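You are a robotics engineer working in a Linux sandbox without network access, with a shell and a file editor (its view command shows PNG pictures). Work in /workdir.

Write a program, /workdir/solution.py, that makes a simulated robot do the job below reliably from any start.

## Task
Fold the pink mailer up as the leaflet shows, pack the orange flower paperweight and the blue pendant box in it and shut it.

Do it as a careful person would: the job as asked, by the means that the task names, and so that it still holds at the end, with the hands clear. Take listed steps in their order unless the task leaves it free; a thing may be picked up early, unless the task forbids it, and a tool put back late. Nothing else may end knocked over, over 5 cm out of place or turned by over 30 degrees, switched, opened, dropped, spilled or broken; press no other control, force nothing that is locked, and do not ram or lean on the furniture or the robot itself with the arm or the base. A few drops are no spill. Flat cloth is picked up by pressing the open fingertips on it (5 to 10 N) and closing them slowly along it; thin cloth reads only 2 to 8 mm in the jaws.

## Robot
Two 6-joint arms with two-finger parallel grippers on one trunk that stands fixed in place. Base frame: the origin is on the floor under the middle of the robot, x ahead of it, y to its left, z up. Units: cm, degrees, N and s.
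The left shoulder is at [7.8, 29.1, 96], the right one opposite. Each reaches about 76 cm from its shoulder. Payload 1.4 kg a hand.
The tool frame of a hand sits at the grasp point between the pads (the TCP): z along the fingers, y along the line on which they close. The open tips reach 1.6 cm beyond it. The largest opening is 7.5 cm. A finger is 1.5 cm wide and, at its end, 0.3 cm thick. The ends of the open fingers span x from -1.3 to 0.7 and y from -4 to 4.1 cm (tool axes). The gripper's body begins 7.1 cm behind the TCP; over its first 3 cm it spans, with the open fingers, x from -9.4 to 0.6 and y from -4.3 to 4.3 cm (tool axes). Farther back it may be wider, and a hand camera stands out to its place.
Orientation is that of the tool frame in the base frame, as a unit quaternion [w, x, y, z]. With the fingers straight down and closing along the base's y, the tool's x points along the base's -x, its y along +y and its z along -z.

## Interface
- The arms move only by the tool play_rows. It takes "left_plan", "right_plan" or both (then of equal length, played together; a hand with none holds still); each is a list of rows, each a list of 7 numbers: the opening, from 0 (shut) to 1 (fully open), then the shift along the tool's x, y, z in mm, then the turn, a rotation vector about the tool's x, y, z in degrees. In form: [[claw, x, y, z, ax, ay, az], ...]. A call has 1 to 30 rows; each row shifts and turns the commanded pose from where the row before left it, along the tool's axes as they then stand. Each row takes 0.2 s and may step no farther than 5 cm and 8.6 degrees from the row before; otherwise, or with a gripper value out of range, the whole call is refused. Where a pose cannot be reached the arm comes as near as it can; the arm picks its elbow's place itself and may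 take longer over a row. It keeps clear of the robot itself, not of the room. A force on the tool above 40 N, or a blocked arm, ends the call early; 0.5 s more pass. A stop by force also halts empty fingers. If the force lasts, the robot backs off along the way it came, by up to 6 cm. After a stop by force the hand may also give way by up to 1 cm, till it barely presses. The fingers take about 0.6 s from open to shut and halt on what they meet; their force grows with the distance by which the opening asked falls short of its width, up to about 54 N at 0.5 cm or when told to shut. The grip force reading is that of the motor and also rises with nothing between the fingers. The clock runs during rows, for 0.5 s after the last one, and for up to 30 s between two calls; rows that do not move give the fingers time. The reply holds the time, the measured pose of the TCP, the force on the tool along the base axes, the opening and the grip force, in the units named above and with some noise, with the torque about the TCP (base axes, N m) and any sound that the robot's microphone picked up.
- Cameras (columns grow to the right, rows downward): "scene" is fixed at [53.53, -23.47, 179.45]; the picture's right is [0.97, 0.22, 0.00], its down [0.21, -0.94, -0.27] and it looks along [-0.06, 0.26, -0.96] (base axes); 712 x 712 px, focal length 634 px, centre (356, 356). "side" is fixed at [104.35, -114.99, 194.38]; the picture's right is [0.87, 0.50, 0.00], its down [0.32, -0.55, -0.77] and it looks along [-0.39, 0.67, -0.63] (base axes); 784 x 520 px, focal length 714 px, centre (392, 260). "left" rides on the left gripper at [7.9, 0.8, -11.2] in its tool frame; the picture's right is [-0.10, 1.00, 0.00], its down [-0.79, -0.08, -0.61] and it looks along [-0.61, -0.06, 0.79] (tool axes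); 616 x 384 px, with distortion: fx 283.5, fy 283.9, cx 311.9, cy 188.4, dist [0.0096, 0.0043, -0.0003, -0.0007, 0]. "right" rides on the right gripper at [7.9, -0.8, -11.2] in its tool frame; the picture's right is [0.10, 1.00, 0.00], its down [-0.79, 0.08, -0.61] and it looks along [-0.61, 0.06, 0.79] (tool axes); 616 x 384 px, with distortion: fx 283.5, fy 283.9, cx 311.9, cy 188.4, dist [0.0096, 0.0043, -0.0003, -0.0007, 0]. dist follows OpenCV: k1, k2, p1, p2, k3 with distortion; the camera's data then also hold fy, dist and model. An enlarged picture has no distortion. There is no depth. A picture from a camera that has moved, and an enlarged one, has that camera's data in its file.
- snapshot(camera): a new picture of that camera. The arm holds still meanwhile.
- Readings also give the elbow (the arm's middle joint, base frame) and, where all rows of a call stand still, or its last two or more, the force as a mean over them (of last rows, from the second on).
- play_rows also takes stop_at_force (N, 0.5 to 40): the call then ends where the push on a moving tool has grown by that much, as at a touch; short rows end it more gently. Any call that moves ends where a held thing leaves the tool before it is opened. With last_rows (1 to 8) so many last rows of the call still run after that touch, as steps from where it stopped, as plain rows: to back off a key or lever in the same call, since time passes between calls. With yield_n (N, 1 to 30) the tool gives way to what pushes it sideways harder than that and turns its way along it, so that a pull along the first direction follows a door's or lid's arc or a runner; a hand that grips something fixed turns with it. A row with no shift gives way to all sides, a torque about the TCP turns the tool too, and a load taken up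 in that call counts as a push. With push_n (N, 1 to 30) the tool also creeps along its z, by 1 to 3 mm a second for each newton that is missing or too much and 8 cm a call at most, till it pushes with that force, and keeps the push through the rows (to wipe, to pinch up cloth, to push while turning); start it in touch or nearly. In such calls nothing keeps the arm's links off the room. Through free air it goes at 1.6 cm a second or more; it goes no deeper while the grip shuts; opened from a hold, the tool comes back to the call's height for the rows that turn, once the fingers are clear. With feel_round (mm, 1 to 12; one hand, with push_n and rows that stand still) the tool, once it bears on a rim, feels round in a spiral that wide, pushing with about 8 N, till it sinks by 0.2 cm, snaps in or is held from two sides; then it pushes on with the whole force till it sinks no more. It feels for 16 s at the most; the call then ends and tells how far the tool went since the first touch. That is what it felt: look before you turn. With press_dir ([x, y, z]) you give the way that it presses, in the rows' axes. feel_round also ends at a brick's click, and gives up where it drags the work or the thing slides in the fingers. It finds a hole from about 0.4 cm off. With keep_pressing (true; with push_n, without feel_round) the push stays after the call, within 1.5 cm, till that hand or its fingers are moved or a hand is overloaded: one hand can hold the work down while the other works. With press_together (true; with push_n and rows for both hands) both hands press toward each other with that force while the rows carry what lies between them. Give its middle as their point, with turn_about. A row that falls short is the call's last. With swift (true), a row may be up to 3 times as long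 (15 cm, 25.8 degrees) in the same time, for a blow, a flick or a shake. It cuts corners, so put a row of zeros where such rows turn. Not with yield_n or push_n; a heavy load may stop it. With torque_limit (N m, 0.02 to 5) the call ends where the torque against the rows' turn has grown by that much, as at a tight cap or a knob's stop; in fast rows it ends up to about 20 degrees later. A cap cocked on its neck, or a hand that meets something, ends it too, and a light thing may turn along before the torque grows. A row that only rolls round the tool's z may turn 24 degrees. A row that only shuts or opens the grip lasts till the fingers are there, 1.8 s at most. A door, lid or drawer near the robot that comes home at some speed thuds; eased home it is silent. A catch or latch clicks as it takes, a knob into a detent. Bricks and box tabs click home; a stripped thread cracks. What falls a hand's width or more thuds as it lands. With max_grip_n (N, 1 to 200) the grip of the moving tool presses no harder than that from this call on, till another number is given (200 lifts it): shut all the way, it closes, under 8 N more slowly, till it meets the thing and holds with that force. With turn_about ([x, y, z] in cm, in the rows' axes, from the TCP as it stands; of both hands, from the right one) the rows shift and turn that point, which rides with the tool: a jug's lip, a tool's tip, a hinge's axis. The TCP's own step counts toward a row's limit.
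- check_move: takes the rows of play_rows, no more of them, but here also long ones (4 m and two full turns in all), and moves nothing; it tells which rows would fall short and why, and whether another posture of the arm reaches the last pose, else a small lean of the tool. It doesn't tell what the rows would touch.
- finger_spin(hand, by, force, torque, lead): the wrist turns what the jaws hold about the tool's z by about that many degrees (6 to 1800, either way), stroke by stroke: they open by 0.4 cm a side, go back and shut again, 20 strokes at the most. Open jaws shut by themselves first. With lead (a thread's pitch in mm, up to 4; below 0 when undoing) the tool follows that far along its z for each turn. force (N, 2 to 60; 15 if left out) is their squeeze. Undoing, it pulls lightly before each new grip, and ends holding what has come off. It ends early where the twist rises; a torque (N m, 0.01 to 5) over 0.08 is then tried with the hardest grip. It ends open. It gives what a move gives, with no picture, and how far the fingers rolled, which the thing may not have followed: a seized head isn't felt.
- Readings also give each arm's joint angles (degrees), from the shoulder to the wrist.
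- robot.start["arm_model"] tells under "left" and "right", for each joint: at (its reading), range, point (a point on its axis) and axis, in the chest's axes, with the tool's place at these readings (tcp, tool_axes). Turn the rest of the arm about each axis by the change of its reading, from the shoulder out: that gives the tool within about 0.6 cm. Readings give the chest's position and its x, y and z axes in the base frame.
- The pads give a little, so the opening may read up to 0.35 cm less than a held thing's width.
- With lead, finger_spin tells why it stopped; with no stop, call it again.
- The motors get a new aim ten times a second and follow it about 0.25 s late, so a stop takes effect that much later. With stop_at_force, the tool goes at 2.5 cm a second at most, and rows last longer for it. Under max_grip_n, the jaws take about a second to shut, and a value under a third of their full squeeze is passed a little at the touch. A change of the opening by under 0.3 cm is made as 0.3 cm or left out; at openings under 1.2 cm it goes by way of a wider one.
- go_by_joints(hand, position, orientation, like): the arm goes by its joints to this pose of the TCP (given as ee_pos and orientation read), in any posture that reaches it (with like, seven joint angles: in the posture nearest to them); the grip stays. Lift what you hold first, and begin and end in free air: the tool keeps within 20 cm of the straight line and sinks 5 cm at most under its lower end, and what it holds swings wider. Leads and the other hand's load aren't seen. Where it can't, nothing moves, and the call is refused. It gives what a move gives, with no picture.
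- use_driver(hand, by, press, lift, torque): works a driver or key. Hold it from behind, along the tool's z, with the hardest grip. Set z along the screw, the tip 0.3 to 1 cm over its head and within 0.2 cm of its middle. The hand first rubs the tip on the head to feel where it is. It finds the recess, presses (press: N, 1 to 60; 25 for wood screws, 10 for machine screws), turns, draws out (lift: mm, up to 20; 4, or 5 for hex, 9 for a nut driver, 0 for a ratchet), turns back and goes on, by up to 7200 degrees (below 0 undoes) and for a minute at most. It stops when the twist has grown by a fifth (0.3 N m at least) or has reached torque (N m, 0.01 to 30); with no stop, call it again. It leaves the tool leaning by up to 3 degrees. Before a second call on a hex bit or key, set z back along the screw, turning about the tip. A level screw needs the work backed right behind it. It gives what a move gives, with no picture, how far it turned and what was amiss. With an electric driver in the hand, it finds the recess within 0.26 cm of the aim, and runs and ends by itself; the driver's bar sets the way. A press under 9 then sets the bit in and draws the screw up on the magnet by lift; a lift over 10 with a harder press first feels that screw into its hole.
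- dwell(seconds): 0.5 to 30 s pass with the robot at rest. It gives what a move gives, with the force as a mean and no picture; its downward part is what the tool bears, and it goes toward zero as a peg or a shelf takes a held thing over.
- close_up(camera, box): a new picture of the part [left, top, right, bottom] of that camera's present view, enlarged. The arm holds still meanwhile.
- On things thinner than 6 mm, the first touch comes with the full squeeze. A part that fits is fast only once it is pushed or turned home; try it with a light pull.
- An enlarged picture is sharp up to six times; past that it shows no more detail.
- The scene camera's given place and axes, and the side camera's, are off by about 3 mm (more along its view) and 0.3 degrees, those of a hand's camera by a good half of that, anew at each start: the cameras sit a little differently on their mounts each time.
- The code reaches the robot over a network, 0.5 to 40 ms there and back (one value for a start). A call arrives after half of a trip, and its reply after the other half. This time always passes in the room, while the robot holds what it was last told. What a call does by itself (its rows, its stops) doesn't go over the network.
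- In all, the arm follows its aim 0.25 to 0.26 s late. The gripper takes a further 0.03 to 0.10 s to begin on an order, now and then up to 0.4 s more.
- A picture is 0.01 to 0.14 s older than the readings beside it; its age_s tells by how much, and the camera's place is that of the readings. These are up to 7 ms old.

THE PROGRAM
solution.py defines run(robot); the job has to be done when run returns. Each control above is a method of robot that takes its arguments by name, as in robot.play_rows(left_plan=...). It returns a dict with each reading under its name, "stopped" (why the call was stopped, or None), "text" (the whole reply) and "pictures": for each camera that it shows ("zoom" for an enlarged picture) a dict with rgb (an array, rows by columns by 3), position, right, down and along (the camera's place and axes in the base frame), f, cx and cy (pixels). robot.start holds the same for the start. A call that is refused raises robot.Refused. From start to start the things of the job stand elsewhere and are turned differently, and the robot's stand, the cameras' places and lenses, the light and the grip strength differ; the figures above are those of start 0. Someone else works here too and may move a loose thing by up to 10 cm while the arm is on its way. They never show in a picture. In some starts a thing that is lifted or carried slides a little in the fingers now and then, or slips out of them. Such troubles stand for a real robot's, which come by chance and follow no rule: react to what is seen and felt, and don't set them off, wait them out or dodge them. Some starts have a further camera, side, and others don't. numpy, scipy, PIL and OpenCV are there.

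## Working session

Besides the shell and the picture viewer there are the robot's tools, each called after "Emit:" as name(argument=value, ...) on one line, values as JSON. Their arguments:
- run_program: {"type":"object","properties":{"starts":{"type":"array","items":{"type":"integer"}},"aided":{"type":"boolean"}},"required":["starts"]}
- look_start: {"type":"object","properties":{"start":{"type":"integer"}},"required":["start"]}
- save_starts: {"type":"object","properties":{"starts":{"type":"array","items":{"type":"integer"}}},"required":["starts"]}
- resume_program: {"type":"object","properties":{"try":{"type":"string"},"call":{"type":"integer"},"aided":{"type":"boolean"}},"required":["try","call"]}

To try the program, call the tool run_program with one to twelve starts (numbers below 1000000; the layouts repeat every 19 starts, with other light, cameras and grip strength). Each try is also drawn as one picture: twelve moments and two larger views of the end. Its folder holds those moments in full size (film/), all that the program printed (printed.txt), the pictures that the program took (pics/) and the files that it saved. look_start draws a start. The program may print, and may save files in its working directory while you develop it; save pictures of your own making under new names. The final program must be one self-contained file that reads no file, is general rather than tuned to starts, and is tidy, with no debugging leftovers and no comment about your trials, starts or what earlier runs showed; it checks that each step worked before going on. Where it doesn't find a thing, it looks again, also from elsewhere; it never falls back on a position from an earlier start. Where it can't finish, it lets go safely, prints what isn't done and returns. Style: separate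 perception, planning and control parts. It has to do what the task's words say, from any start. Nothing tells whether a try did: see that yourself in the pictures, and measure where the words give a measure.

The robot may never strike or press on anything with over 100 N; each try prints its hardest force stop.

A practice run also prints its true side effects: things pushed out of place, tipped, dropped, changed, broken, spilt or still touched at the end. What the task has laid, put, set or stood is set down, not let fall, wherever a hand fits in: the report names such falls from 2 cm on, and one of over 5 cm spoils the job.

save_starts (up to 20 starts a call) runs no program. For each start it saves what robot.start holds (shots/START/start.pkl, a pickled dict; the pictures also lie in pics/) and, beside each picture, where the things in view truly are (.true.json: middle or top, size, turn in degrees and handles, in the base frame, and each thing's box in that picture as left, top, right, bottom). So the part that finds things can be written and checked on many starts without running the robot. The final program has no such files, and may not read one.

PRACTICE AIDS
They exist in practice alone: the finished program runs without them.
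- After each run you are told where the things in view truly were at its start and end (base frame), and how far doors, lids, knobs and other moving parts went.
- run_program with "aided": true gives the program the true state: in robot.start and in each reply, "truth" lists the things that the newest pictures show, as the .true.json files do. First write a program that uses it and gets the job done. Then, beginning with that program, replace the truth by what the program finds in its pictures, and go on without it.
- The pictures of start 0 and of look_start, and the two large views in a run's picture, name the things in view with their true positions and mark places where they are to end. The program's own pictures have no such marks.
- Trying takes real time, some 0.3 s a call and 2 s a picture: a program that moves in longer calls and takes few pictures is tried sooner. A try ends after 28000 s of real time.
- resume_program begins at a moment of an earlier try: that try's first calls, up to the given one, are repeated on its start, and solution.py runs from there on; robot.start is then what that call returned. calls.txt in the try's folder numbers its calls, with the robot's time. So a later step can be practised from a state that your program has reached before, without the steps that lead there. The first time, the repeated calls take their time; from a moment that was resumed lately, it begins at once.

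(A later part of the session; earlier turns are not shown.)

```bash
cd /workdir && wc -l src/*.py && cat b4.sh && ls tools
```

```text
   197 src/a_geom.py
   110 src/b_eyes.py
    96 src/b_model.py
   235 src/b_sight.py
   106 src/b_things.py
   239 src/c_plan.py
   202 src/d_ctrl.py
    15 src/dev1.py
    44 src/dev2.py
    55 src/dev3.py
    60 src/dev4.py
    30 src/e1.py
    23 src/e10.py
     9 src/e11.py
    20 src/e12.py
     9 src/e13.py
    27 src/e14.py
    20 src/e15.py
    10 src/e16.py
    14 src/e17.py
    10 src/e18.py
     8 src/e19.py
    25 src/e2.py
    11 src/e20.py
    11 src/e21.py
     7 src/e22.py
     9 src/e23.py
     7 src/e24.py
     5 src/e25.py
     6 src/e26.py
     4 src/e27.py
     9 src/e28.py
     4 src/e29.py
    18 src/e3.py
    22 src/e30.py
    10 src/e31.py
    28 src/e32.py
    32 src/e33.py
    39 src/e34.py
    46 src/e35.py
    44 src/e36.py
    25 src/e4.py
     7 src/e40.py
     6 src/e41.py
    10 src/e42.py
     4 src/e43.py
     4 src/e44.py
    24 src/e5.py
    16 src/e6.py
     8 src/e7.py
    26 src/e8.py
     6 src/e9.py
   191 src/e_move.py
    99 src/e_order.py
   453 src/e_steps.py
   108 src/extra1.py
   309 src/f_skills.py
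   245 src/g_job.py
    26 src/kin0.py
    46 src/lib0.py
   117 src/lib1.py
   505 src/x_lab.py
  4111 total
#!/bin/bash
# b4.sh 'python lines' [run call]   dev build of the whole job
cd /workdir
( cat src/{a_geom,b_model,b_sight,b_things,b_eyes,c_plan,e_steps,e_move,e_order,d_ctrl,f_skills,g_job}.py
if [ "$1" != final ]; then cat src/dev2.py src/dev4.py; echo "$1"
if [ -n "$2" ]; then echo "STATE='$(base64 -w0 runs/$2/mark_$3.pkl)'"; grep "MARK $3 " runs/$2/printed.txt >&2; else echo STATE=None; fi; fi ) > solution.py
python3 -c "import ast;ast.parse(open('solution.py').read())"; python3 -m pyflakes solution.py 2>/dev/null | head
a1.py
a2.py
a3.py
a4.py
b1.py
b2.py
b3.py
cal.py
cal2.py
cal3.py
cal4.py
cal5.py
cal6.py
dry.py
ed.py
lay.py
lib.py
maps.py
mont.py
off.py
off2.py
ov.py
topdown.py
why.py
```

```bash
cd /workdir && cat src/a_geom.py src/b_model.py
```

```text
import copy
import re
from collections import Counter
from contextlib import suppress
from itertools import product

import cv2
import numpy as np
from scipy.optimize import least_squares
from scipy.spatial import ConvexHull
from scipy.spatial.transform import Rotation

# ============================================================================ geometry

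X, Y, Z = np.eye(3)


def unit(v):
    v = np.asarray(v, float)
    return v / np.maximum(np.linalg.norm(v, axis=-1, keepdims=True), 1e-9)


def sin(deg):
    return np.sin(np.radians(deg))


def cos(deg):
    return np.cos(np.radians(deg))


def wrap(deg, period=360):
    return (deg + period / 2) % period - period / 2


def turn(axis, deg):
    """Rotation matrices about a unit axis; the angle may be an array."""
    k = np.cross(np.eye(3), axis)
    deg = np.asarray(deg, float)[..., None, None]
    return np.eye(3) + sin(deg) * k + (1 - cos(deg)) * (k @ k)


def rot_exp(vec):
    return Rotation.from_rotvec(np.radians(vec)).as_matrix()


def rot_log(R):
    return np.degrees(Rotation.from_matrix(R).as_rotvec())


def apply(R, v):
    return (R @ np.asarray(v, float)[..., None])[..., 0]


def transpose(R):
    return np.swapaxes(R, -1, -2)


# ============================================================================ the arms

SIDE = {"left": 1, "right": -1}
OTHER = {"left": "right", "right": "left"}
JOINT_RANGE = np.array([[-148, 173], [-88, 118], [2, 175], [-88, 88], [2, 178], [-118, 118.0]])
JOINT_FRICTION = np.array([0.3, 1.05, 0.9, 0.7, 0.65, 0.6])  # dead band, degrees
JOINT_PLAY = np.array([0.13, 0.07, 0.03, 0.04, 0.11, 0.07])  # by which a joint trails its motor, degrees
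JOINT_STIFFNESS = np.array([80, 80, 80, 10, 10, 10.0])  # N m per radian
UPPER_ARM, FOREARM, WRIST = np.array([0, 0, 26.4]), np.array([-6, 0, 24.5]), 7.4
TIP = np.array([-0.1, 0, 1.6])  # the middle between the fingertips, from the TCP
HAND = np.array([4.4, 0, 16.63]) + TIP  # the same point, from the wrist
FULL_GAP = 7.5
FINGERS_DOWN = np.diag([-1.0, 1, -1])


def link_frames(hand, q):
    """(origin, axes) of the upper arm, the forearm, the wrist link and the fingertips."""
    side = SIDE[hand]
    q = np.moveaxis(np.asarray(q, float), -1, 0)
    swing = turn(Z, -side * q[0])
    upper, fore, wrist = (swing @ turn(Y, a) for a in np.cumsum(q[1:4], axis=0))
    tool = wrist @ turn(X, -side * (q[4] - 90)) @ turn(Z, -side * q[5])
    shoulder = np.array([6, 30 * side, 96]) + 2 * swing[..., 0]
    elbow = shoulder + upper @ UPPER_ARM
    knuckle = elbow + fore @ FOREARM
    centre = knuckle + WRIST * wrist[..., 2]
    return (shoulder, upper), (elbow, fore), (centre, wrist), (centre + tool @ HAND, tool)


def forward(hand, q):
    return link_frames(hand, q)[3]


def to_limits(q):
    return np.minimum(q - JOINT_RANGE[:, 0], JOINT_RANGE[:, 1] - q).min(-1)


def inverse(hand, tip, R):
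    """Joint angles for a pose of the fingertips, and the degrees left to the nearest limit."""
    side = SIDE[hand]
    w = np.moveaxis(tip - R @ HAND - [6, 30 * side, 96], -1, 0)
    azimuth = np.degrees(np.arctan2(w[1], w[0]))
    M = turn(Z, -azimuth) @ R
    pitch = np.degrees(np.arctan2(M[..., 0, 2], M[..., 2, 2])) % 360
    yaw = np.degrees(np.arcsin(np.clip(-M[..., 1, 2], -1, 1)))
    M = turn(X, -yaw) @ turn(Y, -pitch) @ M
    roll = np.degrees(np.arctan2(M[..., 1, 0], M[..., 0, 0]))
    out, up = np.hypot(w[0], w[1]) - 2 - WRIST * sin(pitch), w[2] - WRIST * cos(pitch)
    a, b = np.linalg.norm(UPPER_ARM), np.linalg.norm(FOREARM)
    stretch = (out**2 + up**2 - a * a - b * b) / (2 * a * b)
    bend = np.degrees(np.arccos(np.clip(stretch, -1, 1)))
    lift = np.degrees(np.arctan2(out, up) - np.arctan2(b * sin(bend), a + b * cos(bend)))
    elbow = bend + np.degrees(np.arctan2(-FOREARM[0], FOREARM[2]))
    q = np.stack([-side * azimuth, lift, elbow, pitch - lift - elbow, 90 - side * yaw, -side * roll], -1)
    return q, np.minimum(to_limits(q), np.where(stretch < 1, 0.4 * bend - 4, 100 * (1 - stretch) - 4))


def jacobian(hand, q):
    """Shift (cm) and turn (degrees) of the fingertips for a degree of each joint."""
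    side = SIDE[hand]
    (shoulder, upper), (elbow, fore), (centre, wrist), (tip, tool) = link_frames(hand, q)
    across = upper[..., 1]
    points = np.stack([shoulder - 2 * np.cross(across, Z), shoulder, elbow, elbow + fore @ FOREARM, centre, centre], -2)
    axes = np.stack([0 * across - side * Z, across, across, across, -side * wrist[..., 0], -side * tool[..., 2]], -2)
    return transpose(np.concatenate([np.radians(np.cross(axes, tip[..., None, :] - points)), axes], -1))


def give(hand, q, load):
    """The degrees by which the joints give way when the fingertips exert a push (N, N cm)."""
    return np.degrees(apply(transpose(jacobian(hand, q)), load * np.repeat([np.degrees(1), 1], 3)) / 100 / JOINT_STIFFNESS)


class Misreading:
    """How an arm truly stands beside what its motors read: joints have offsets, links sag, and the trunk leans."""

    CHEST, LEAN = np.array([6, 0, 96]), turn(Y, -1)

    def __init__(self, hand, offset=np.zeros(6), shift=np.zeros(3)):
        self.hand, self.offset, self.shift = hand, offset, shift

    def sag(self, q):
        centre = forward(self.hand, q)[1] @ [-3, 0, -12]
        return 0.94 * give(self.hand, q, np.concatenate([0 * centre - Z, np.cross(centre, -Z)], -1)) + [0, 0.7, -0.1, 0, 0, 0]

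    def true_pose(self, q):
        tip, R = forward(self.hand, q + self.offset + self.sag(q))
        return self.CHEST + self.shift + self.LEAN @ (tip - self.CHEST), self.LEAN @ R

    def reading(self, tip, R):
        q = inverse(self.hand, self.CHEST + (tip - self.shift - self.CHEST) @ self.LEAN, self.LEAN.T @ R)[0] - self.offset
        return q - self.sag(q)


def beads(a, b, n):
    return np.linspace(np.array(a, float), np.array(b, float), n)


# Spheres (x, y, z, radius) that fill each link, in its frame.
UPPER_BALLS = beads((0, 0, 8, 4), (0, 0, 26.4, 4.2), 4)
FORE_BALLS = np.r_[beads((-5.5, 0, 3, 3.8), (-6, 0, 20, 3.4), 5), [(-6, -1.2, 24.5, 3.6), (-6, 1.2, 24.5, 3.6)]]
WRIST_BALLS = np.array([(-4, 0, -4.5, 3.3), (-4.5, 0, 0, 3.6), (-7.3, 0, 0, 3.6), (0, 0, 0, 3.5)])
PALM_BALLS = np.array(
    [(-4.3, 0, -12.5, 3.2), (-4.3, 0, -15.5, 3.2)]
    + [(x, y, -9.4, 1.6) for x in (-8, -4.3, -0.5) for y in (-3.5, 0, 3.5)]
    + [(1, 0, -13.7, 1), (3.4, 0, -13.7, 1), (5.8, 0, -13.7, 1), (8.8, 0, -13.7, 2.4)]
)
FINGER_BALLS = np.array(
    [(0, 0.2, -0.4, 0.35), (0.3, 0.25, -1.3, 0.35), (-0.7, 0.25, -1.3, 0.35), (0.2, 0.35, -2.5, 0.45),
     (-1.6, 0.35, -2.5, 0.45), (0.1, 0.55, -4, 0.6), (-1.3, 0.55, -4, 0.6), (-2.6, 0.5, -4, 0.55),
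     (-0.2, 0.9, -5.7, 0.9), (-2.2, 0.9, -5.7, 0.9), (-4.2, 0.7, -5.9, 0.8), (-0.5, 1.2, -7.5, 1.2),
     (-3.2, 1.2, -7.5, 1.2), (-5.8, 0.9, -7.6, 0.9), (-8.4, 0.8, -8.2, 0.9)]
)
RADII = np.concatenate([b[:, 3] for b in (UPPER_BALLS, FORE_BALLS, WRIST_BALLS, PALM_BALLS, FINGER_BALLS, FINGER_BALLS)])
FROM_TIP = np.r_[np.full(len(RADII) - 2 * len(FINGER_BALLS), 12.0), -FINGER_BALLS[:, 2], -FINGER_BALLS[:, 2]]


def arm_balls(hand, q, gap):
    """Centres of the spheres that fill an arm, for any number of postures."""
    upper, fore, wrist, tool = link_frames(hand, q)
    finger = FINGER_BALLS[:, :3] + np.asarray(gap, float)[..., None, None] / 2 * Y
    parts = ((upper, UPPER_BALLS), (fore, FORE_BALLS), (wrist, WRIST_BALLS), (tool, PALM_BALLS),
             (tool, finger), (tool, finger * [1, -1, 1]))
    return np.concatenate([p[..., None, :] + balls[..., :3] @ transpose(R) for (p, R), balls in parts], -2)


class Block:
    """A box-shaped obstacle, given by its corners in a frame."""

    def __init__(self, low, high, origin=(0, 0, 0), axes=np.eye(3)):
        low, high = np.array(low, float), np.array(high, float)
        self.axes, self.half = axes, (high - low) / 2
        self.centre = origin + axes @ (low + high) / 2

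    def distance(self, points):
        d = np.abs((points - self.centre) @ self.axes) - self.half
        return np.linalg.norm(np.maximum(d, 0), axis=-1) + np.minimum(d.max(-1), 0)


BEAM = Block((-7.5, -43, 79.8), (16.4, 43, 85.8))
MAST = Block((-7, -5, 85), (3, 5, 160))


# ============================================================================ the mailer

TABLE = 74.0
CARD = 0.3  # thickness
HALF_DEPTH, EAR_U, WALL_U, TOP_U, INNER_U, WING_U = 5.15, 8.49, 8.83, 14.12, 14.81, 7.7
LID_V, TUCK_V = 10.46, 20.42


def blank_panels():
    """name: (parent, point on the crease, way out from it, outline); u to the right, v to the lid."""

    def both(half):
        return half + [(-u, v) for u, v in half[::-1]]

    ear = [(8.5, 5.5), (12.83, 5.5), (13.22, 5.92), (13.22, 8.67), (10.8, 10.07), (8.5, 10.25)]
    front = both([(0.3, -9.35), (0.78, -9.64), (1.07, -10.37), (8.5, -10.37), (8.5, -5.15)])
    tuck = both([(7.24, 20.42), (7.24, 22.86), (7.07, 23.7), (6.6, 24.42), (5.88, 24.89), (5.04, 25.06)])
    panels = {
        "base": (None, (0, 0), (0, 0), both([(8.83, -5.15), (8.83, 5.15)])),
        "front wall": ("base", (0, -HALF_DEPTH), (0, -1), front),
        "back wall": ("base", (0, HALF_DEPTH), (0, 1), both([(8.5, 5.15), (8.5, 10.46)])),
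        "lid": ("back wall", (0, LID_V), (0, 1), both([(7.74, 10.46), (7.74, 20.42)])),
        "tuck flap": ("lid", (0, TUCK_V), (0, 1), tuck),
    }
    for side, s in (("right", 1), ("left", -1)):
        for name, parent, crease, outline in (
            ("front ear", "front wall", EAR_U, [(u, -v) for u, v in ear[::-1]]),
            ("back ear", "back wall", EAR_U, ear),
            ("outer wall", "base", WALL_U, [(8.83, -5.15), (9.4, -5.28), (14.12, -5.28), (14.12, 5.28), (9.4, 5.28), (8.83, 5.15)]),
            ("wall top", side + " outer wall", TOP_U, [(14.12, -4.9), (14.81, -4.87), (14.81, 4.87), (14.12, 4.9)]),
            ("inner wall", side + " wall top", INNER_U, [(14.81, -4.87), (19.88, -4.56), (19.88, 4.56), (14.81, 4.87)]),
            ("lid wing", "lid", WING_U, [(7.74, 10.7), (8.5, 10.85), (9.15, 11.2), (9.85, 11.8), (10.6, 12.6), (12.08, 14.96), (12.08, 18.2), (7.74, 19.75)]),
        ):
            panels[f"{side} {name}"] = (parent, (s * crease, 0), (s, 0), [(s * u, v) for u, v in outline[::s]])
    flat = lambda points: np.pad(np.array(points, float), [(0, 0)] * (np.ndim(points) - 1) + [(0, 1)])
    return {name: (parent, flat(at), flat(way), flat(outline)) for name, (parent, at, way, outline) in panels.items()}


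PANELS = blank_panels()
PANEL_SIDES = {name: ConvexHull(panel[3][:, :2]).equations for name, panel in PANELS.items()}


class Mailer:
    """Where the mailer lies and how far each crease is folded."""

    def __init__(self, xy, yaw, folds=()):
        self.origin, self.yaw = np.array([xy[0], xy[1], TABLE]), yaw
        self.axes = turn(Z, yaw)
        self.folds = {name: 0.0 for name in PANELS}
        self.folds.update(folds)

    def folded(self, changes):
        return Mailer(self.origin, self.yaw, {**self.folds, **changes})

    @property
    def place(self):
        return np.r_[self.origin[:2], self.yaw]

    def put(self, place):
        return Mailer(place[:2], place[2], self.folds)

    def at(self, u, v, height=0.0):
        return self.origin + self.axes @ [u, v, height]

    def way(self, u, v, up=0.0):
        return self.axes @ [u, v, up]

    def frames(self):
        """For each panel the (origin, axes) that take a point of the flat blank to its place."""
        frames = {"base": (self.origin + CARD / 2 * Z, self.axes)}
        for name, (parent, crease, way, _) in PANELS.items():
            if parent:
                origin, axes = frames[parent]
                fold = turn(np.cross(way, Z), self.folds[name])
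                frames[name] = (origin + axes @ (crease - fold @ crease), axes @ fold)
        return frames

    def on(self, panel, u, v, inward=0.0):
        """The place of a panel's point, which is given as on the flat blank."""
        origin, axes = self.frames()[panel]
        return origin + axes @ [u, v, inward]

    def facing(self, panel):
        """The way that a panel's inner face looks."""
        return self.frames()[panel][1][:, 2]

    def distances(self, points):
        """For each panel, how far points are from it."""
        distances = {}
        for name, (origin, axes) in self.frames().items():
            local = (points - origin) @ axes
            beside = (local[..., :2] @ PANEL_SIDES[name][:, :2].T + PANEL_SIDES[name][:, 2]).max(-1)
            distances[name] = np.hypot(np.maximum(beside, 0), local[..., 2]) - CARD / 2
        return distances
```

```bash
cd /workdir && cat src/b_sight.py src/b_things.py
```

```text
# ============================================================================ perception: pictures


class View:
    """A picture without distortion or colour cast, and the camera that took it."""

    def __init__(self, picture):
        self.eye = np.array(picture["position"], float)
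        self.axes = np.array([picture["right"], picture["down"], picture["along"]], float).T
        self.f, self.centre, rgb = picture["f"], np.array([picture["cx"], picture["cy"]], float), picture["rgb"]
        if "dist" in picture:
            matrix = lambda fy: np.array([[self.f, 0, picture["cx"]], [0, fy, picture["cy"]], [0, 0, 1]])
            rgb = cv2.undistort(rgb, matrix(picture["fy"]), np.array(picture["dist"]), None, matrix(self.f))
        rgb = cv2.GaussianBlur(rgb.astype(np.float32), (0, 0), 0.7) + 1
        some = rgb[::4, ::4].reshape(-1, 3)
        greys = some[(some.min(1) > 0.8 * some.max(1)) & (some.max(1) > 0.6 * np.percentile(some.max(1), 90))]
        rgb /= np.median(greys, 0) if len(greys) > 100 else np.percentile(some, 90)
        self.red, self.green, self.blue = np.moveaxis(rgb, -1, 0)
        self.bright, self.size = rgb.max(-1), np.array(rgb.shape[1::-1])
        self.vivid = 1 - rgb.min(-1) / self.bright
        warm, cool = 1 - self.green / self.red, (self.blue - self.green) / self.red
        self.pink = np.clip((warm + 1.2 * np.minimum(cool, 0) - 3 * np.maximum(cool - 0.17, 0) - 0.04) / 0.16, 0, 1)
        dark = opened((self.bright < 0.42) & (self.pink < 0.5) & (self.vivid < 0.25) | (self.bright < 0.12), 7)
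        self.hidden = cv2.dilate(dark.astype(np.uint8), np.ones((5, 5))).astype(np.float32)

    def moved(self, pivot, shift, twist):
        """The same picture, with the camera turned about a point and shifted."""
        view = copy.copy(self)
        view.eye, view.axes = pivot + shift + twist @ (self.eye - pivot), twist @ self.axes
        return view

    def depth(self, points):
        return (points - self.eye) @ self.axes[:, 2]

    def project(self, points):
        local = (points - self.eye) @ self.axes
        return self.centre + self.f * local[..., :2] / np.maximum(local[..., 2:], 0.1)

    def on_level(self, pixels, height):
        """The points at a height that are seen at these pixels."""
        flat = (np.asarray(pixels, float) - self.centre) / self.f
        rays = np.concatenate([flat, np.ones_like(flat[..., :1])], -1) @ self.axes.T
        return self.eye + rays * (height - self.eye[2]) / np.minimum(rays[..., 2:], -0.05)

    def read(self, layer, pixels, outside=0.0):
        """A layer's values at a table of pixels."""
        return cv2.remap(np.float32(layer), np.float32(pixels), None, cv2.INTER_LINEAR, borderValue=outside)


def opened(mask, width):
    disc = cv2.getStructuringElement(cv2.MORPH_ELLIPSE, (width, width))
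    return cv2.morphologyEx(mask.astype(np.uint8), cv2.MORPH_OPEN, disc) > 0


def patches(mask, least=30):
    """The pixels of each connected patch of a mask, the largest first."""
    _, labels, stats, _ = cv2.connectedComponentsWithStats(mask.astype(np.uint8))
    return [np.argwhere(labels == k)[:, ::-1] for k in 1 + np.argsort(-stats[1:, 4])[:20] if stats[k, 4] >= least]


# ============================================================================ perception: the mailer


def rim_samples():
    """Points along the rims of both faces of all panels: their panels, places on the blank, and directions."""
    samples = []
    for k, (_, _, _, outline) in enumerate(PANELS.values()):
        for a, b in zip(outline, np.roll(outline, -1, 0)):
            count = max(1, round(np.linalg.norm(b - a) / 0.6))
            samples += [(k, a + (n + 0.5) / count * (b - a) + face * CARD / 2 * Z, unit(b - a)) for n in range(count) for face in (1, -1)]
    return [np.array(column) for column in zip(*samples)]


def slab(name):
    """The planes that bound a panel, and which of them look pink: the faces and creases do, the cut edges don't."""
    hull = ConvexHull(PANELS[name][3][:, :2])
    outside = hull.points[hull.simplices].mean(1) + 0.1 * hull.equations[:, :2]
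    creases = np.any([(outside @ sides[:, :2].T + sides[:, 2]).max(1) < 0 for sides in PANEL_SIDES.values()], 0)
    return np.r_[np.insert(hull.equations, 2, 0, 1), [[0, 0, 1, -CARD / 2], [0, 0, -1, -CARD / 2]]], np.r_[creases, True, True]


RIM_PANELS, RIM_POINTS, RIM_WAYS = rim_samples()
SLABS = {name: slab(name) for name in PANELS}


def rim_points(mailer, which):
    origins, axes = (np.array(part)[RIM_PANELS[which]] for part in zip(*mailer.frames().values()))
    return origins + apply(axes, RIM_POINTS[which]), apply(axes, RIM_WAYS[which])


def cast_rays(mailer, eye, targets):
    """How far each ray from an eye through a target gets, and whether it ends on pink."""
    rays = unit(targets - eye)
    reach, pink = np.full(len(rays), np.inf), np.zeros(len(rays), bool)
    for name, (origin, axes) in mailer.frames().items():
        planes, coloured = SLABS[name]
        rate = rays @ axes @ planes[:, :3].T + 1e-12
        crossing = -((eye - origin) @ axes @ planes[:, :3].T + planes[:, 3]) / rate
        entries = np.where(rate < 0, crossing, 0)
        entry = entries.max(1)
        hit = (entry < np.where(rate > 0, crossing, np.inf).min(1)) & (entry < reach)
        reach[hit], pink[hit] = entry[hit], coloured[entries[hit].argmax(1)]
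    return reach, pink


class Edges:
    """The borders of pink that a view should show of the mailer, each matched with one within reach in the picture."""

    def __init__(self, mailer, view, reach, panels=PANELS):
        which = np.flatnonzero(np.isin(RIM_PANELS, [list(PANELS).index(name) for name in panels]))
        points, ways = rim_points(mailer, which)
        across, margin = unit(np.cross(ways, points - view.eye)), max(reach / 3, 0.07)
        (near, pink), (far, other) = (cast_rays(mailer, view.eye, points + s * margin * across) for s in (1, -1))
        shown = (pink != other) & (np.minimum(near, far) > np.linalg.norm(points - view.eye, axis=1) - 0.5 - 3 * margin)
        steps = np.linspace(-1, 1, 25) * (reach + 2 * margin)
        lines = view.project(points[:, None] + steps[:, None] * (np.where(pink, -1, 1)[:, None] * across)[:, None])
        shown &= (view.depth(points) > 4) & (view.read(view.hidden, lines, 1).max(1) < 0.5)
        profile, span = view.read(view.pink, lines)[shown], max(1, round(12 * margin / (reach + 2 * margin)))
        fall = profile[:, :-2 * span] - profile[:, 2 * span:]
        middles = steps[span:-span]
        peak = (fall - 0.2 * (middles / reach) ** 2).argmax(1)
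        self.strength = fall[np.arange(len(fall)), peak]
        weights = np.maximum(fall - 0.4 * self.strength[:, None], 1e-6) * (np.abs(middles - middles[peak, None]) < 1.5 * margin)
        self.offsets = weights @ middles / weights.sum(1)
        pixels_per_cm = (lines[shown, 13] - lines[shown, 11]) / (steps[13] - steps[11])
        self.found = lines[shown, 12] + self.offsets[:, None] * pixels_per_cm
        normals = unit(view.project(points + 0.05 * ways) - view.project(points))[shown, ::-1] * [1, -1]
        self.gauge = normals * view.depth(points[shown])[:, None] / view.f
        self.which, self.reach = which[shown], reach

    def misses(self, mailer, view):
        """How far the matched borders lie from those of a mailer, in cm."""
        return ((view.project(rim_points(mailer, self.which)[0]) - self.found) * self.gauge).sum(1)

    @property
    def matches(self):
        return np.clip(self.strength / 0.5, 0, 1) * np.exp(-((self.offsets / self.reach) ** 2))


def adjust(model, spreads, reaches, start=None):
    """The values for which a model, which gives pairs of mailer and view, fits the pictures; spreads say how far from zero they are likely."""
    x, spreads = np.zeros(len(spreads)) if start is None else start.copy(), np.array(spreads, float)
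    for reach in reaches:
        edges = [Edges(mailer, view, reach) for mailer, view in model(x)]
        misses = lambda x: np.concatenate([e.misses(*pair) for e, pair in zip(edges, model(x))])
        miss, trust = misses(x), np.concatenate([np.clip(e.strength / 0.4 - 0.5, 0, 1) for e in edges])
        slopes = np.array([(misses(x + 0.01 * step) - miss) / 0.01 for step in np.diag(spreads)]).T
        scale, change = max(reach / 4, 0.06), np.zeros(len(x))
        for wide in (3, 2, 1, 1, 1):
            weights = trust / ((wide * scale) ** 2 + (miss + slopes @ change) ** 2) / 4
            change = -np.linalg.solve(slopes.T * weights @ slopes + np.eye(len(x)), slopes.T * weights @ miss + x / spreads)
        x += change * spreads
    return x


def search_mailer(view, mailer, turns):
    """The place, anywhere in a view, at which the mailer's shape covers the pink best."""
    cell, count = 0.4, 170
    pink = view.pink - 0.4 * (1 - view.pink) * (1 - view.hidden)
    reach = np.linspace(-1, 1, 2 * count + 1) * count * cell
    seen = view.read(pink, view.project(mailer.origin + reach[:, None, None] * Y + reach[:, None] * X))
    options = []
    for angle in turns:
        turned, shape = Mailer(mailer.origin, mailer.yaw + angle, mailer.folds), np.zeros((count + 1, count + 1), np.float32)
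        for name, (origin, axes) in turned.frames().items():
            shadow = view.on_level(view.project(origin + PANELS[name][3] @ axes.T), TABLE) - mailer.origin
            cv2.fillPoly(shape, [np.int32(8 * (shadow[:, :2] / cell + count / 2))], 1, shift=3)
        shape -= 0.5 * (cv2.dilate(shape, np.ones((5, 5))) - shape)
        _, score, _, corner = cv2.minMaxLoc(cv2.matchTemplate(seen, shape, cv2.TM_CCORR))
        options.append((score, angle, corner))
    _, angle, corner = max(options)
    return Mailer(mailer.origin[:2] + (np.array(corner) - count / 2) * cell, mailer.yaw + angle, mailer.folds)


def carried_by(panel):
    """A panel and all that hang on it."""
    return [panel] + [name for child, (parent, *_) in PANELS.items() if parent == panel for name in carried_by(child)]


def nudged(mailer, x):
    """A mailer with its place, its turn and, as far as they are given, its folds changed."""
    changes = np.r_[0, x[3:], np.zeros(len(PANELS))]
    return Mailer(mailer.origin[:2] + x[:2], mailer.yaw + x[2], {name: fold + change for (name, fold), change in zip(mailer.folds.items(), changes)})


def panned(view, twist):
    return view.moved(view.eye, 0, rot_exp(twist))


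def fit_place(view, mailer):
    return nudged(mailer, adjust(lambda x: [(nudged(mailer, x), view)], [1, 1, 3], (1.2, 0.7, 0.45, 0.3)))


def search_fold(views, mailer, panel):
    """The fold of a panel at which it, and what hangs on it, matches the views best."""

    def likeness(angle):
        matches = np.concatenate([Edges(mailer.folded({panel: angle}), view, 0.25, carried_by(panel)).matches for view in views])
        return (matches - 0.35).sum() - abs(angle - mailer.folds[panel]) / 20

    lowest = 0 if PANELS[panel][0] == "base" else -52 if "ear" in panel or panel == "lid" else -12
    return max(np.arange(lowest, 121, 2 if panel in ("back wall", "lid") else 4), key=likeness)


def ill_fitting(views, mailer):
    """The panels whose borders aren't where the views should show them."""
    edges = [Edges(mailer, view, 0.3) for view in views]
    matches, panels = np.concatenate([e.matches for e in edges]), np.concatenate([RIM_PANELS[e.which] for e in edges])
    return [name for k, name in enumerate(PANELS) if k and (panels == k).sum() > 8 and matches[panels == k].mean() < 0.3]


def fit_mailer(above, others, mailer, doubtful=()):
    """The mailer as views show it, from a guess that may be far out at the folds of the doubtful panels."""
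    mailer = fit_place(above, mailer)
    others = [panned(view, adjust(lambda x: [(mailer, panned(view, x))], [0.5] * 3, (0.8, 0.5, 0.3))) for view in others]
    for panel in doubtful:
        mailer = mailer.folded({panel: search_fold((above, *others), mailer, panel)})
    spreads = [0.5, 0.5, 2] + [6 if name in doubtful else 2.5 for name in PANELS][1:]

    def model(x):
        state, twists = nudged(mailer, x[:len(spreads)]), x[len(spreads):].reshape(-1, 3)
        return [(state, above)] + [(state, panned(view, twist)) for view, twist in zip(others, twists)]

    fitted = model(adjust(model, spreads + [0.3] * 3 * len(others), (0.6, 0.45, 0.3, 0.2, 0.2)))
    mailer, views = fitted[0][0], [view for _, view in fitted]
    more = [panel for panel in ill_fitting(views, mailer) if panel not in doubtful]
    return fit_mailer(above, views[1:], mailer, [panel for panel in PANELS if panel in (*doubtful, *more)]) if more else mailer


def agreement(view, mailer, reach=0.3):
    """The share of the mailer's borders that a view shows in their places, and their number."""
    matches = Edges(mailer, view, reach).matches
    return matches.sum() / (len(matches) + 5), len(matches)


# ============================================================================ perception: the other things

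WEIGHT, BOX = "orange flower paperweight", "blue pendant box"
BOARD_HALF, BOARD_HEIGHT = (11, 6.5), 1.1
SHAPES = {  # outline and height
    "board": (np.array([(1, 1), (-1, 1), (-1, -1), (1, -1)]) * BOARD_HALF, BOARD_HEIGHT),
    BOX: (np.array([(1, 1), (-1, 1), (-1, -1), (1, -1)]) * [2.5, 3.5], 2.0),
    WEIGHT: (2.2 * np.array([(cos(a), sin(a)) for a in range(0, 360, 15)]), 2.2),
}
LEAFLET_SLANT, TABLE_WIDTH = 30, 111
DRAWINGS = np.array([(10.1, 5.5), (-10.3, 5.3)] + [(x, 14.3) for x in (-15.3, -5.2, 4.9)] + [(x, 21.9) for x in (-15.3, -5.2, 4.9, 15)])


class Thing:
    """An upright prism, and the middle of its foot."""

    def __init__(self, name, foot, yaw):
        self.name, self.foot, self.yaw, self.axes = name, np.array(foot, float), yaw, turn(Z, yaw)
        self.outline, self.height = SHAPES[name]

    def corners(self):
        return self.foot + np.array([(x, y, z) for x, y in self.outline for z in (0, self.height)]) @ self.axes.T

    def block(self):
        return Block([*self.outline.min(0), 0], [*self.outline.max(0), self.height], self.foot, self.axes)


def fit_thing(view, name, pixels, level):
    """The thing on a level whose outline fits a patch best, and by how many cm it misses."""
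    ways = np.array([(cos(a), sin(a)) for a in range(0, 360, 10)]).T
    middle = view.on_level((pixels.min(0) + pixels.max(0)) / 2, level + SHAPES[name][1] / 2)
    extent, scale = (pixels @ ways).max(0), view.depth(middle) / view.f
    thing = lambda x: Thing(name, (x[0], x[1], level), x[2])
    misses = lambda x: ((view.project(thing(x).corners()) @ ways).max(0) - extent) * scale
    best = min((least_squares(misses, [*middle[:2], yaw], loss="soft_l1", f_scale=0.15) for yaw in (0, 45, 90, 135)), key=lambda fit: fit.cost)
    return thing(best.x), np.abs(best.fun).mean()


def purple(view):
    return (view.blue > 1.2 * view.green) & (view.red > 0.97 * view.green) & (view.blue > 1.08 * view.red)


def find_board(view, known=None):
    """The board that the items are offered on; the known one if what shows of it still fits that."""
    for pixels in patches(opened(purple(view), 3))[:1]:
        felt = view.on_level(pixels, TABLE + BOARD_HEIGHT)
        middle, (length, width), yaw = cv2.minAreaRect(np.float32(felt[:, :2]))
        if min(length, width) > 9 and not (known and known.block().distance(felt).max() < 0.6):
            return Thing("board", (*middle, TABLE), yaw + 90 * (width > length))
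    return known


def find_item(view, name, level):
    """The paperweight or the box, or None; level gives the height of what carries a thing at a place."""
    red, green, blue = view.red, view.green, view.blue
    if name == WEIGHT:
        colour = (red > 1.28 * green) & (green > 1.15 * blue) & (red > 0.45)
    else:
        colour = (blue > 1.25 * red) & (green > 1.1 * red) & (blue > 0.25)
    felt = np.zeros(colour.shape, np.uint8)
    for pixels in patches(opened(purple(view), 3))[:1]:
        cv2.fillConvexPoly(felt, cv2.convexHull(pixels), 1)
    pale = (cv2.erode(felt, np.ones((5, 5))) > 0) & (green > 0.88 * blue) & (green > 0.9)  # print or glare, where it shows against the board
    fits = []
    for pixels in patches(cv2.morphologyEx(np.uint8(opened(colour | pale, 3)), cv2.MORPH_CLOSE, np.ones((5, 5))))[:8]:
        if colour[pixels[:, 1], pixels[:, 0]].mean() > 0.04:
            fits.append(fit_thing(view, name, cv2.convexHull(pixels)[:, 0], level(view.on_level(pixels.mean(0), TABLE + 2))))
    thing, miss = min(fits, key=lambda fit: fit[1], default=(None, 9))
    return thing if miss < 0.3 else None


def find_leaflet(view, mailer):
    """The leaflet's stand as an obstacle, or None; it is known by the places of its drawings."""
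    drawings = np.array([pixels.mean(0) for pixels in patches(opened(view.pink > 0.25, 5), 60) if len(pixels) * (view.depth(mailer.origin) / view.f) ** 2 < 150])
    axes = turn(Z, np.arange(-170, -9)) @ turn(X, -LEAFLET_SLANT)
    layouts, options = np.insert(DRAWINGS, 1, 0, 1) @ transpose(axes), [(2.6, None, None)]
    for spot, k in product(drawings[:4], range(len(DRAWINGS))):
        feet = view.on_level(spot, TABLE + layouts[0, k, 2]) - layouts[:, k]
        misses = np.linalg.norm(view.project(feet[:, None] + layouts)[..., None, :] - drawings, axis=-1).min(-1) * view.depth(feet)[:, None] / view.f
        misses = np.minimum(misses, 4).mean(1)
        options.append((misses.min(), feet[misses.argmin()], axes[misses.argmin()]))
    _, foot, axes = min(options, key=lambda option: option[0])
    return None if foot is None else Block((-21, 0, 0), (21, 25, 31), foot, axes)


def find_table(view, leaflet, middle):
    """The table's near right corner and its axes: along the front edge to the right, to the back, and up.

    Where the right edge is out of view, it is reckoned from a place that is about midway along the table.
    """
    facing = round(np.degrees(np.arctan2(leaflet.axes[1, 0], leaflet.axes[0, 0])))
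    board = cv2.dilate(np.uint8(opened(purple(view), 5)), np.ones((31, 31))) > 0
    wood = opened((view.vivid > 0.2) & (view.green > 1.1 * view.blue), 7) & ~board
    top = cv2.blur(np.float32((view.bright > 0.6) & (view.vivid < 0.15)), (3, 3))
    beyond_it = np.maximum(wood, 0.35 * opened(view.bright < 0.4, 7))
    along, back, options = np.arange(80, -40.0, -1), np.arange(-40, 60.0), []
    for yaw in range(facing - 25, facing + 26):
        axes = turn(Z, yaw)
        places = middle + along[:, None, None] * axes[:, 0] + back[:, None] * axes[:, 1]
        on, off = (view.read(layer, view.project(places)) for layer in (top, beyond_it))
        right, front = (on[2:] * off[:-2]).sum(1)[:40], (on[:, 2:] * off[:, :-2]).sum(0)[:40]
        right = np.maximum(right, 8 * (along[1:41] == TABLE_WIDTH // 2))
        options.append((right.max() + front.max(), places[right.argmax() + 1, front.argmax() + 1], axes))
    return max(options, key=lambda option: option[0])[1:]
```

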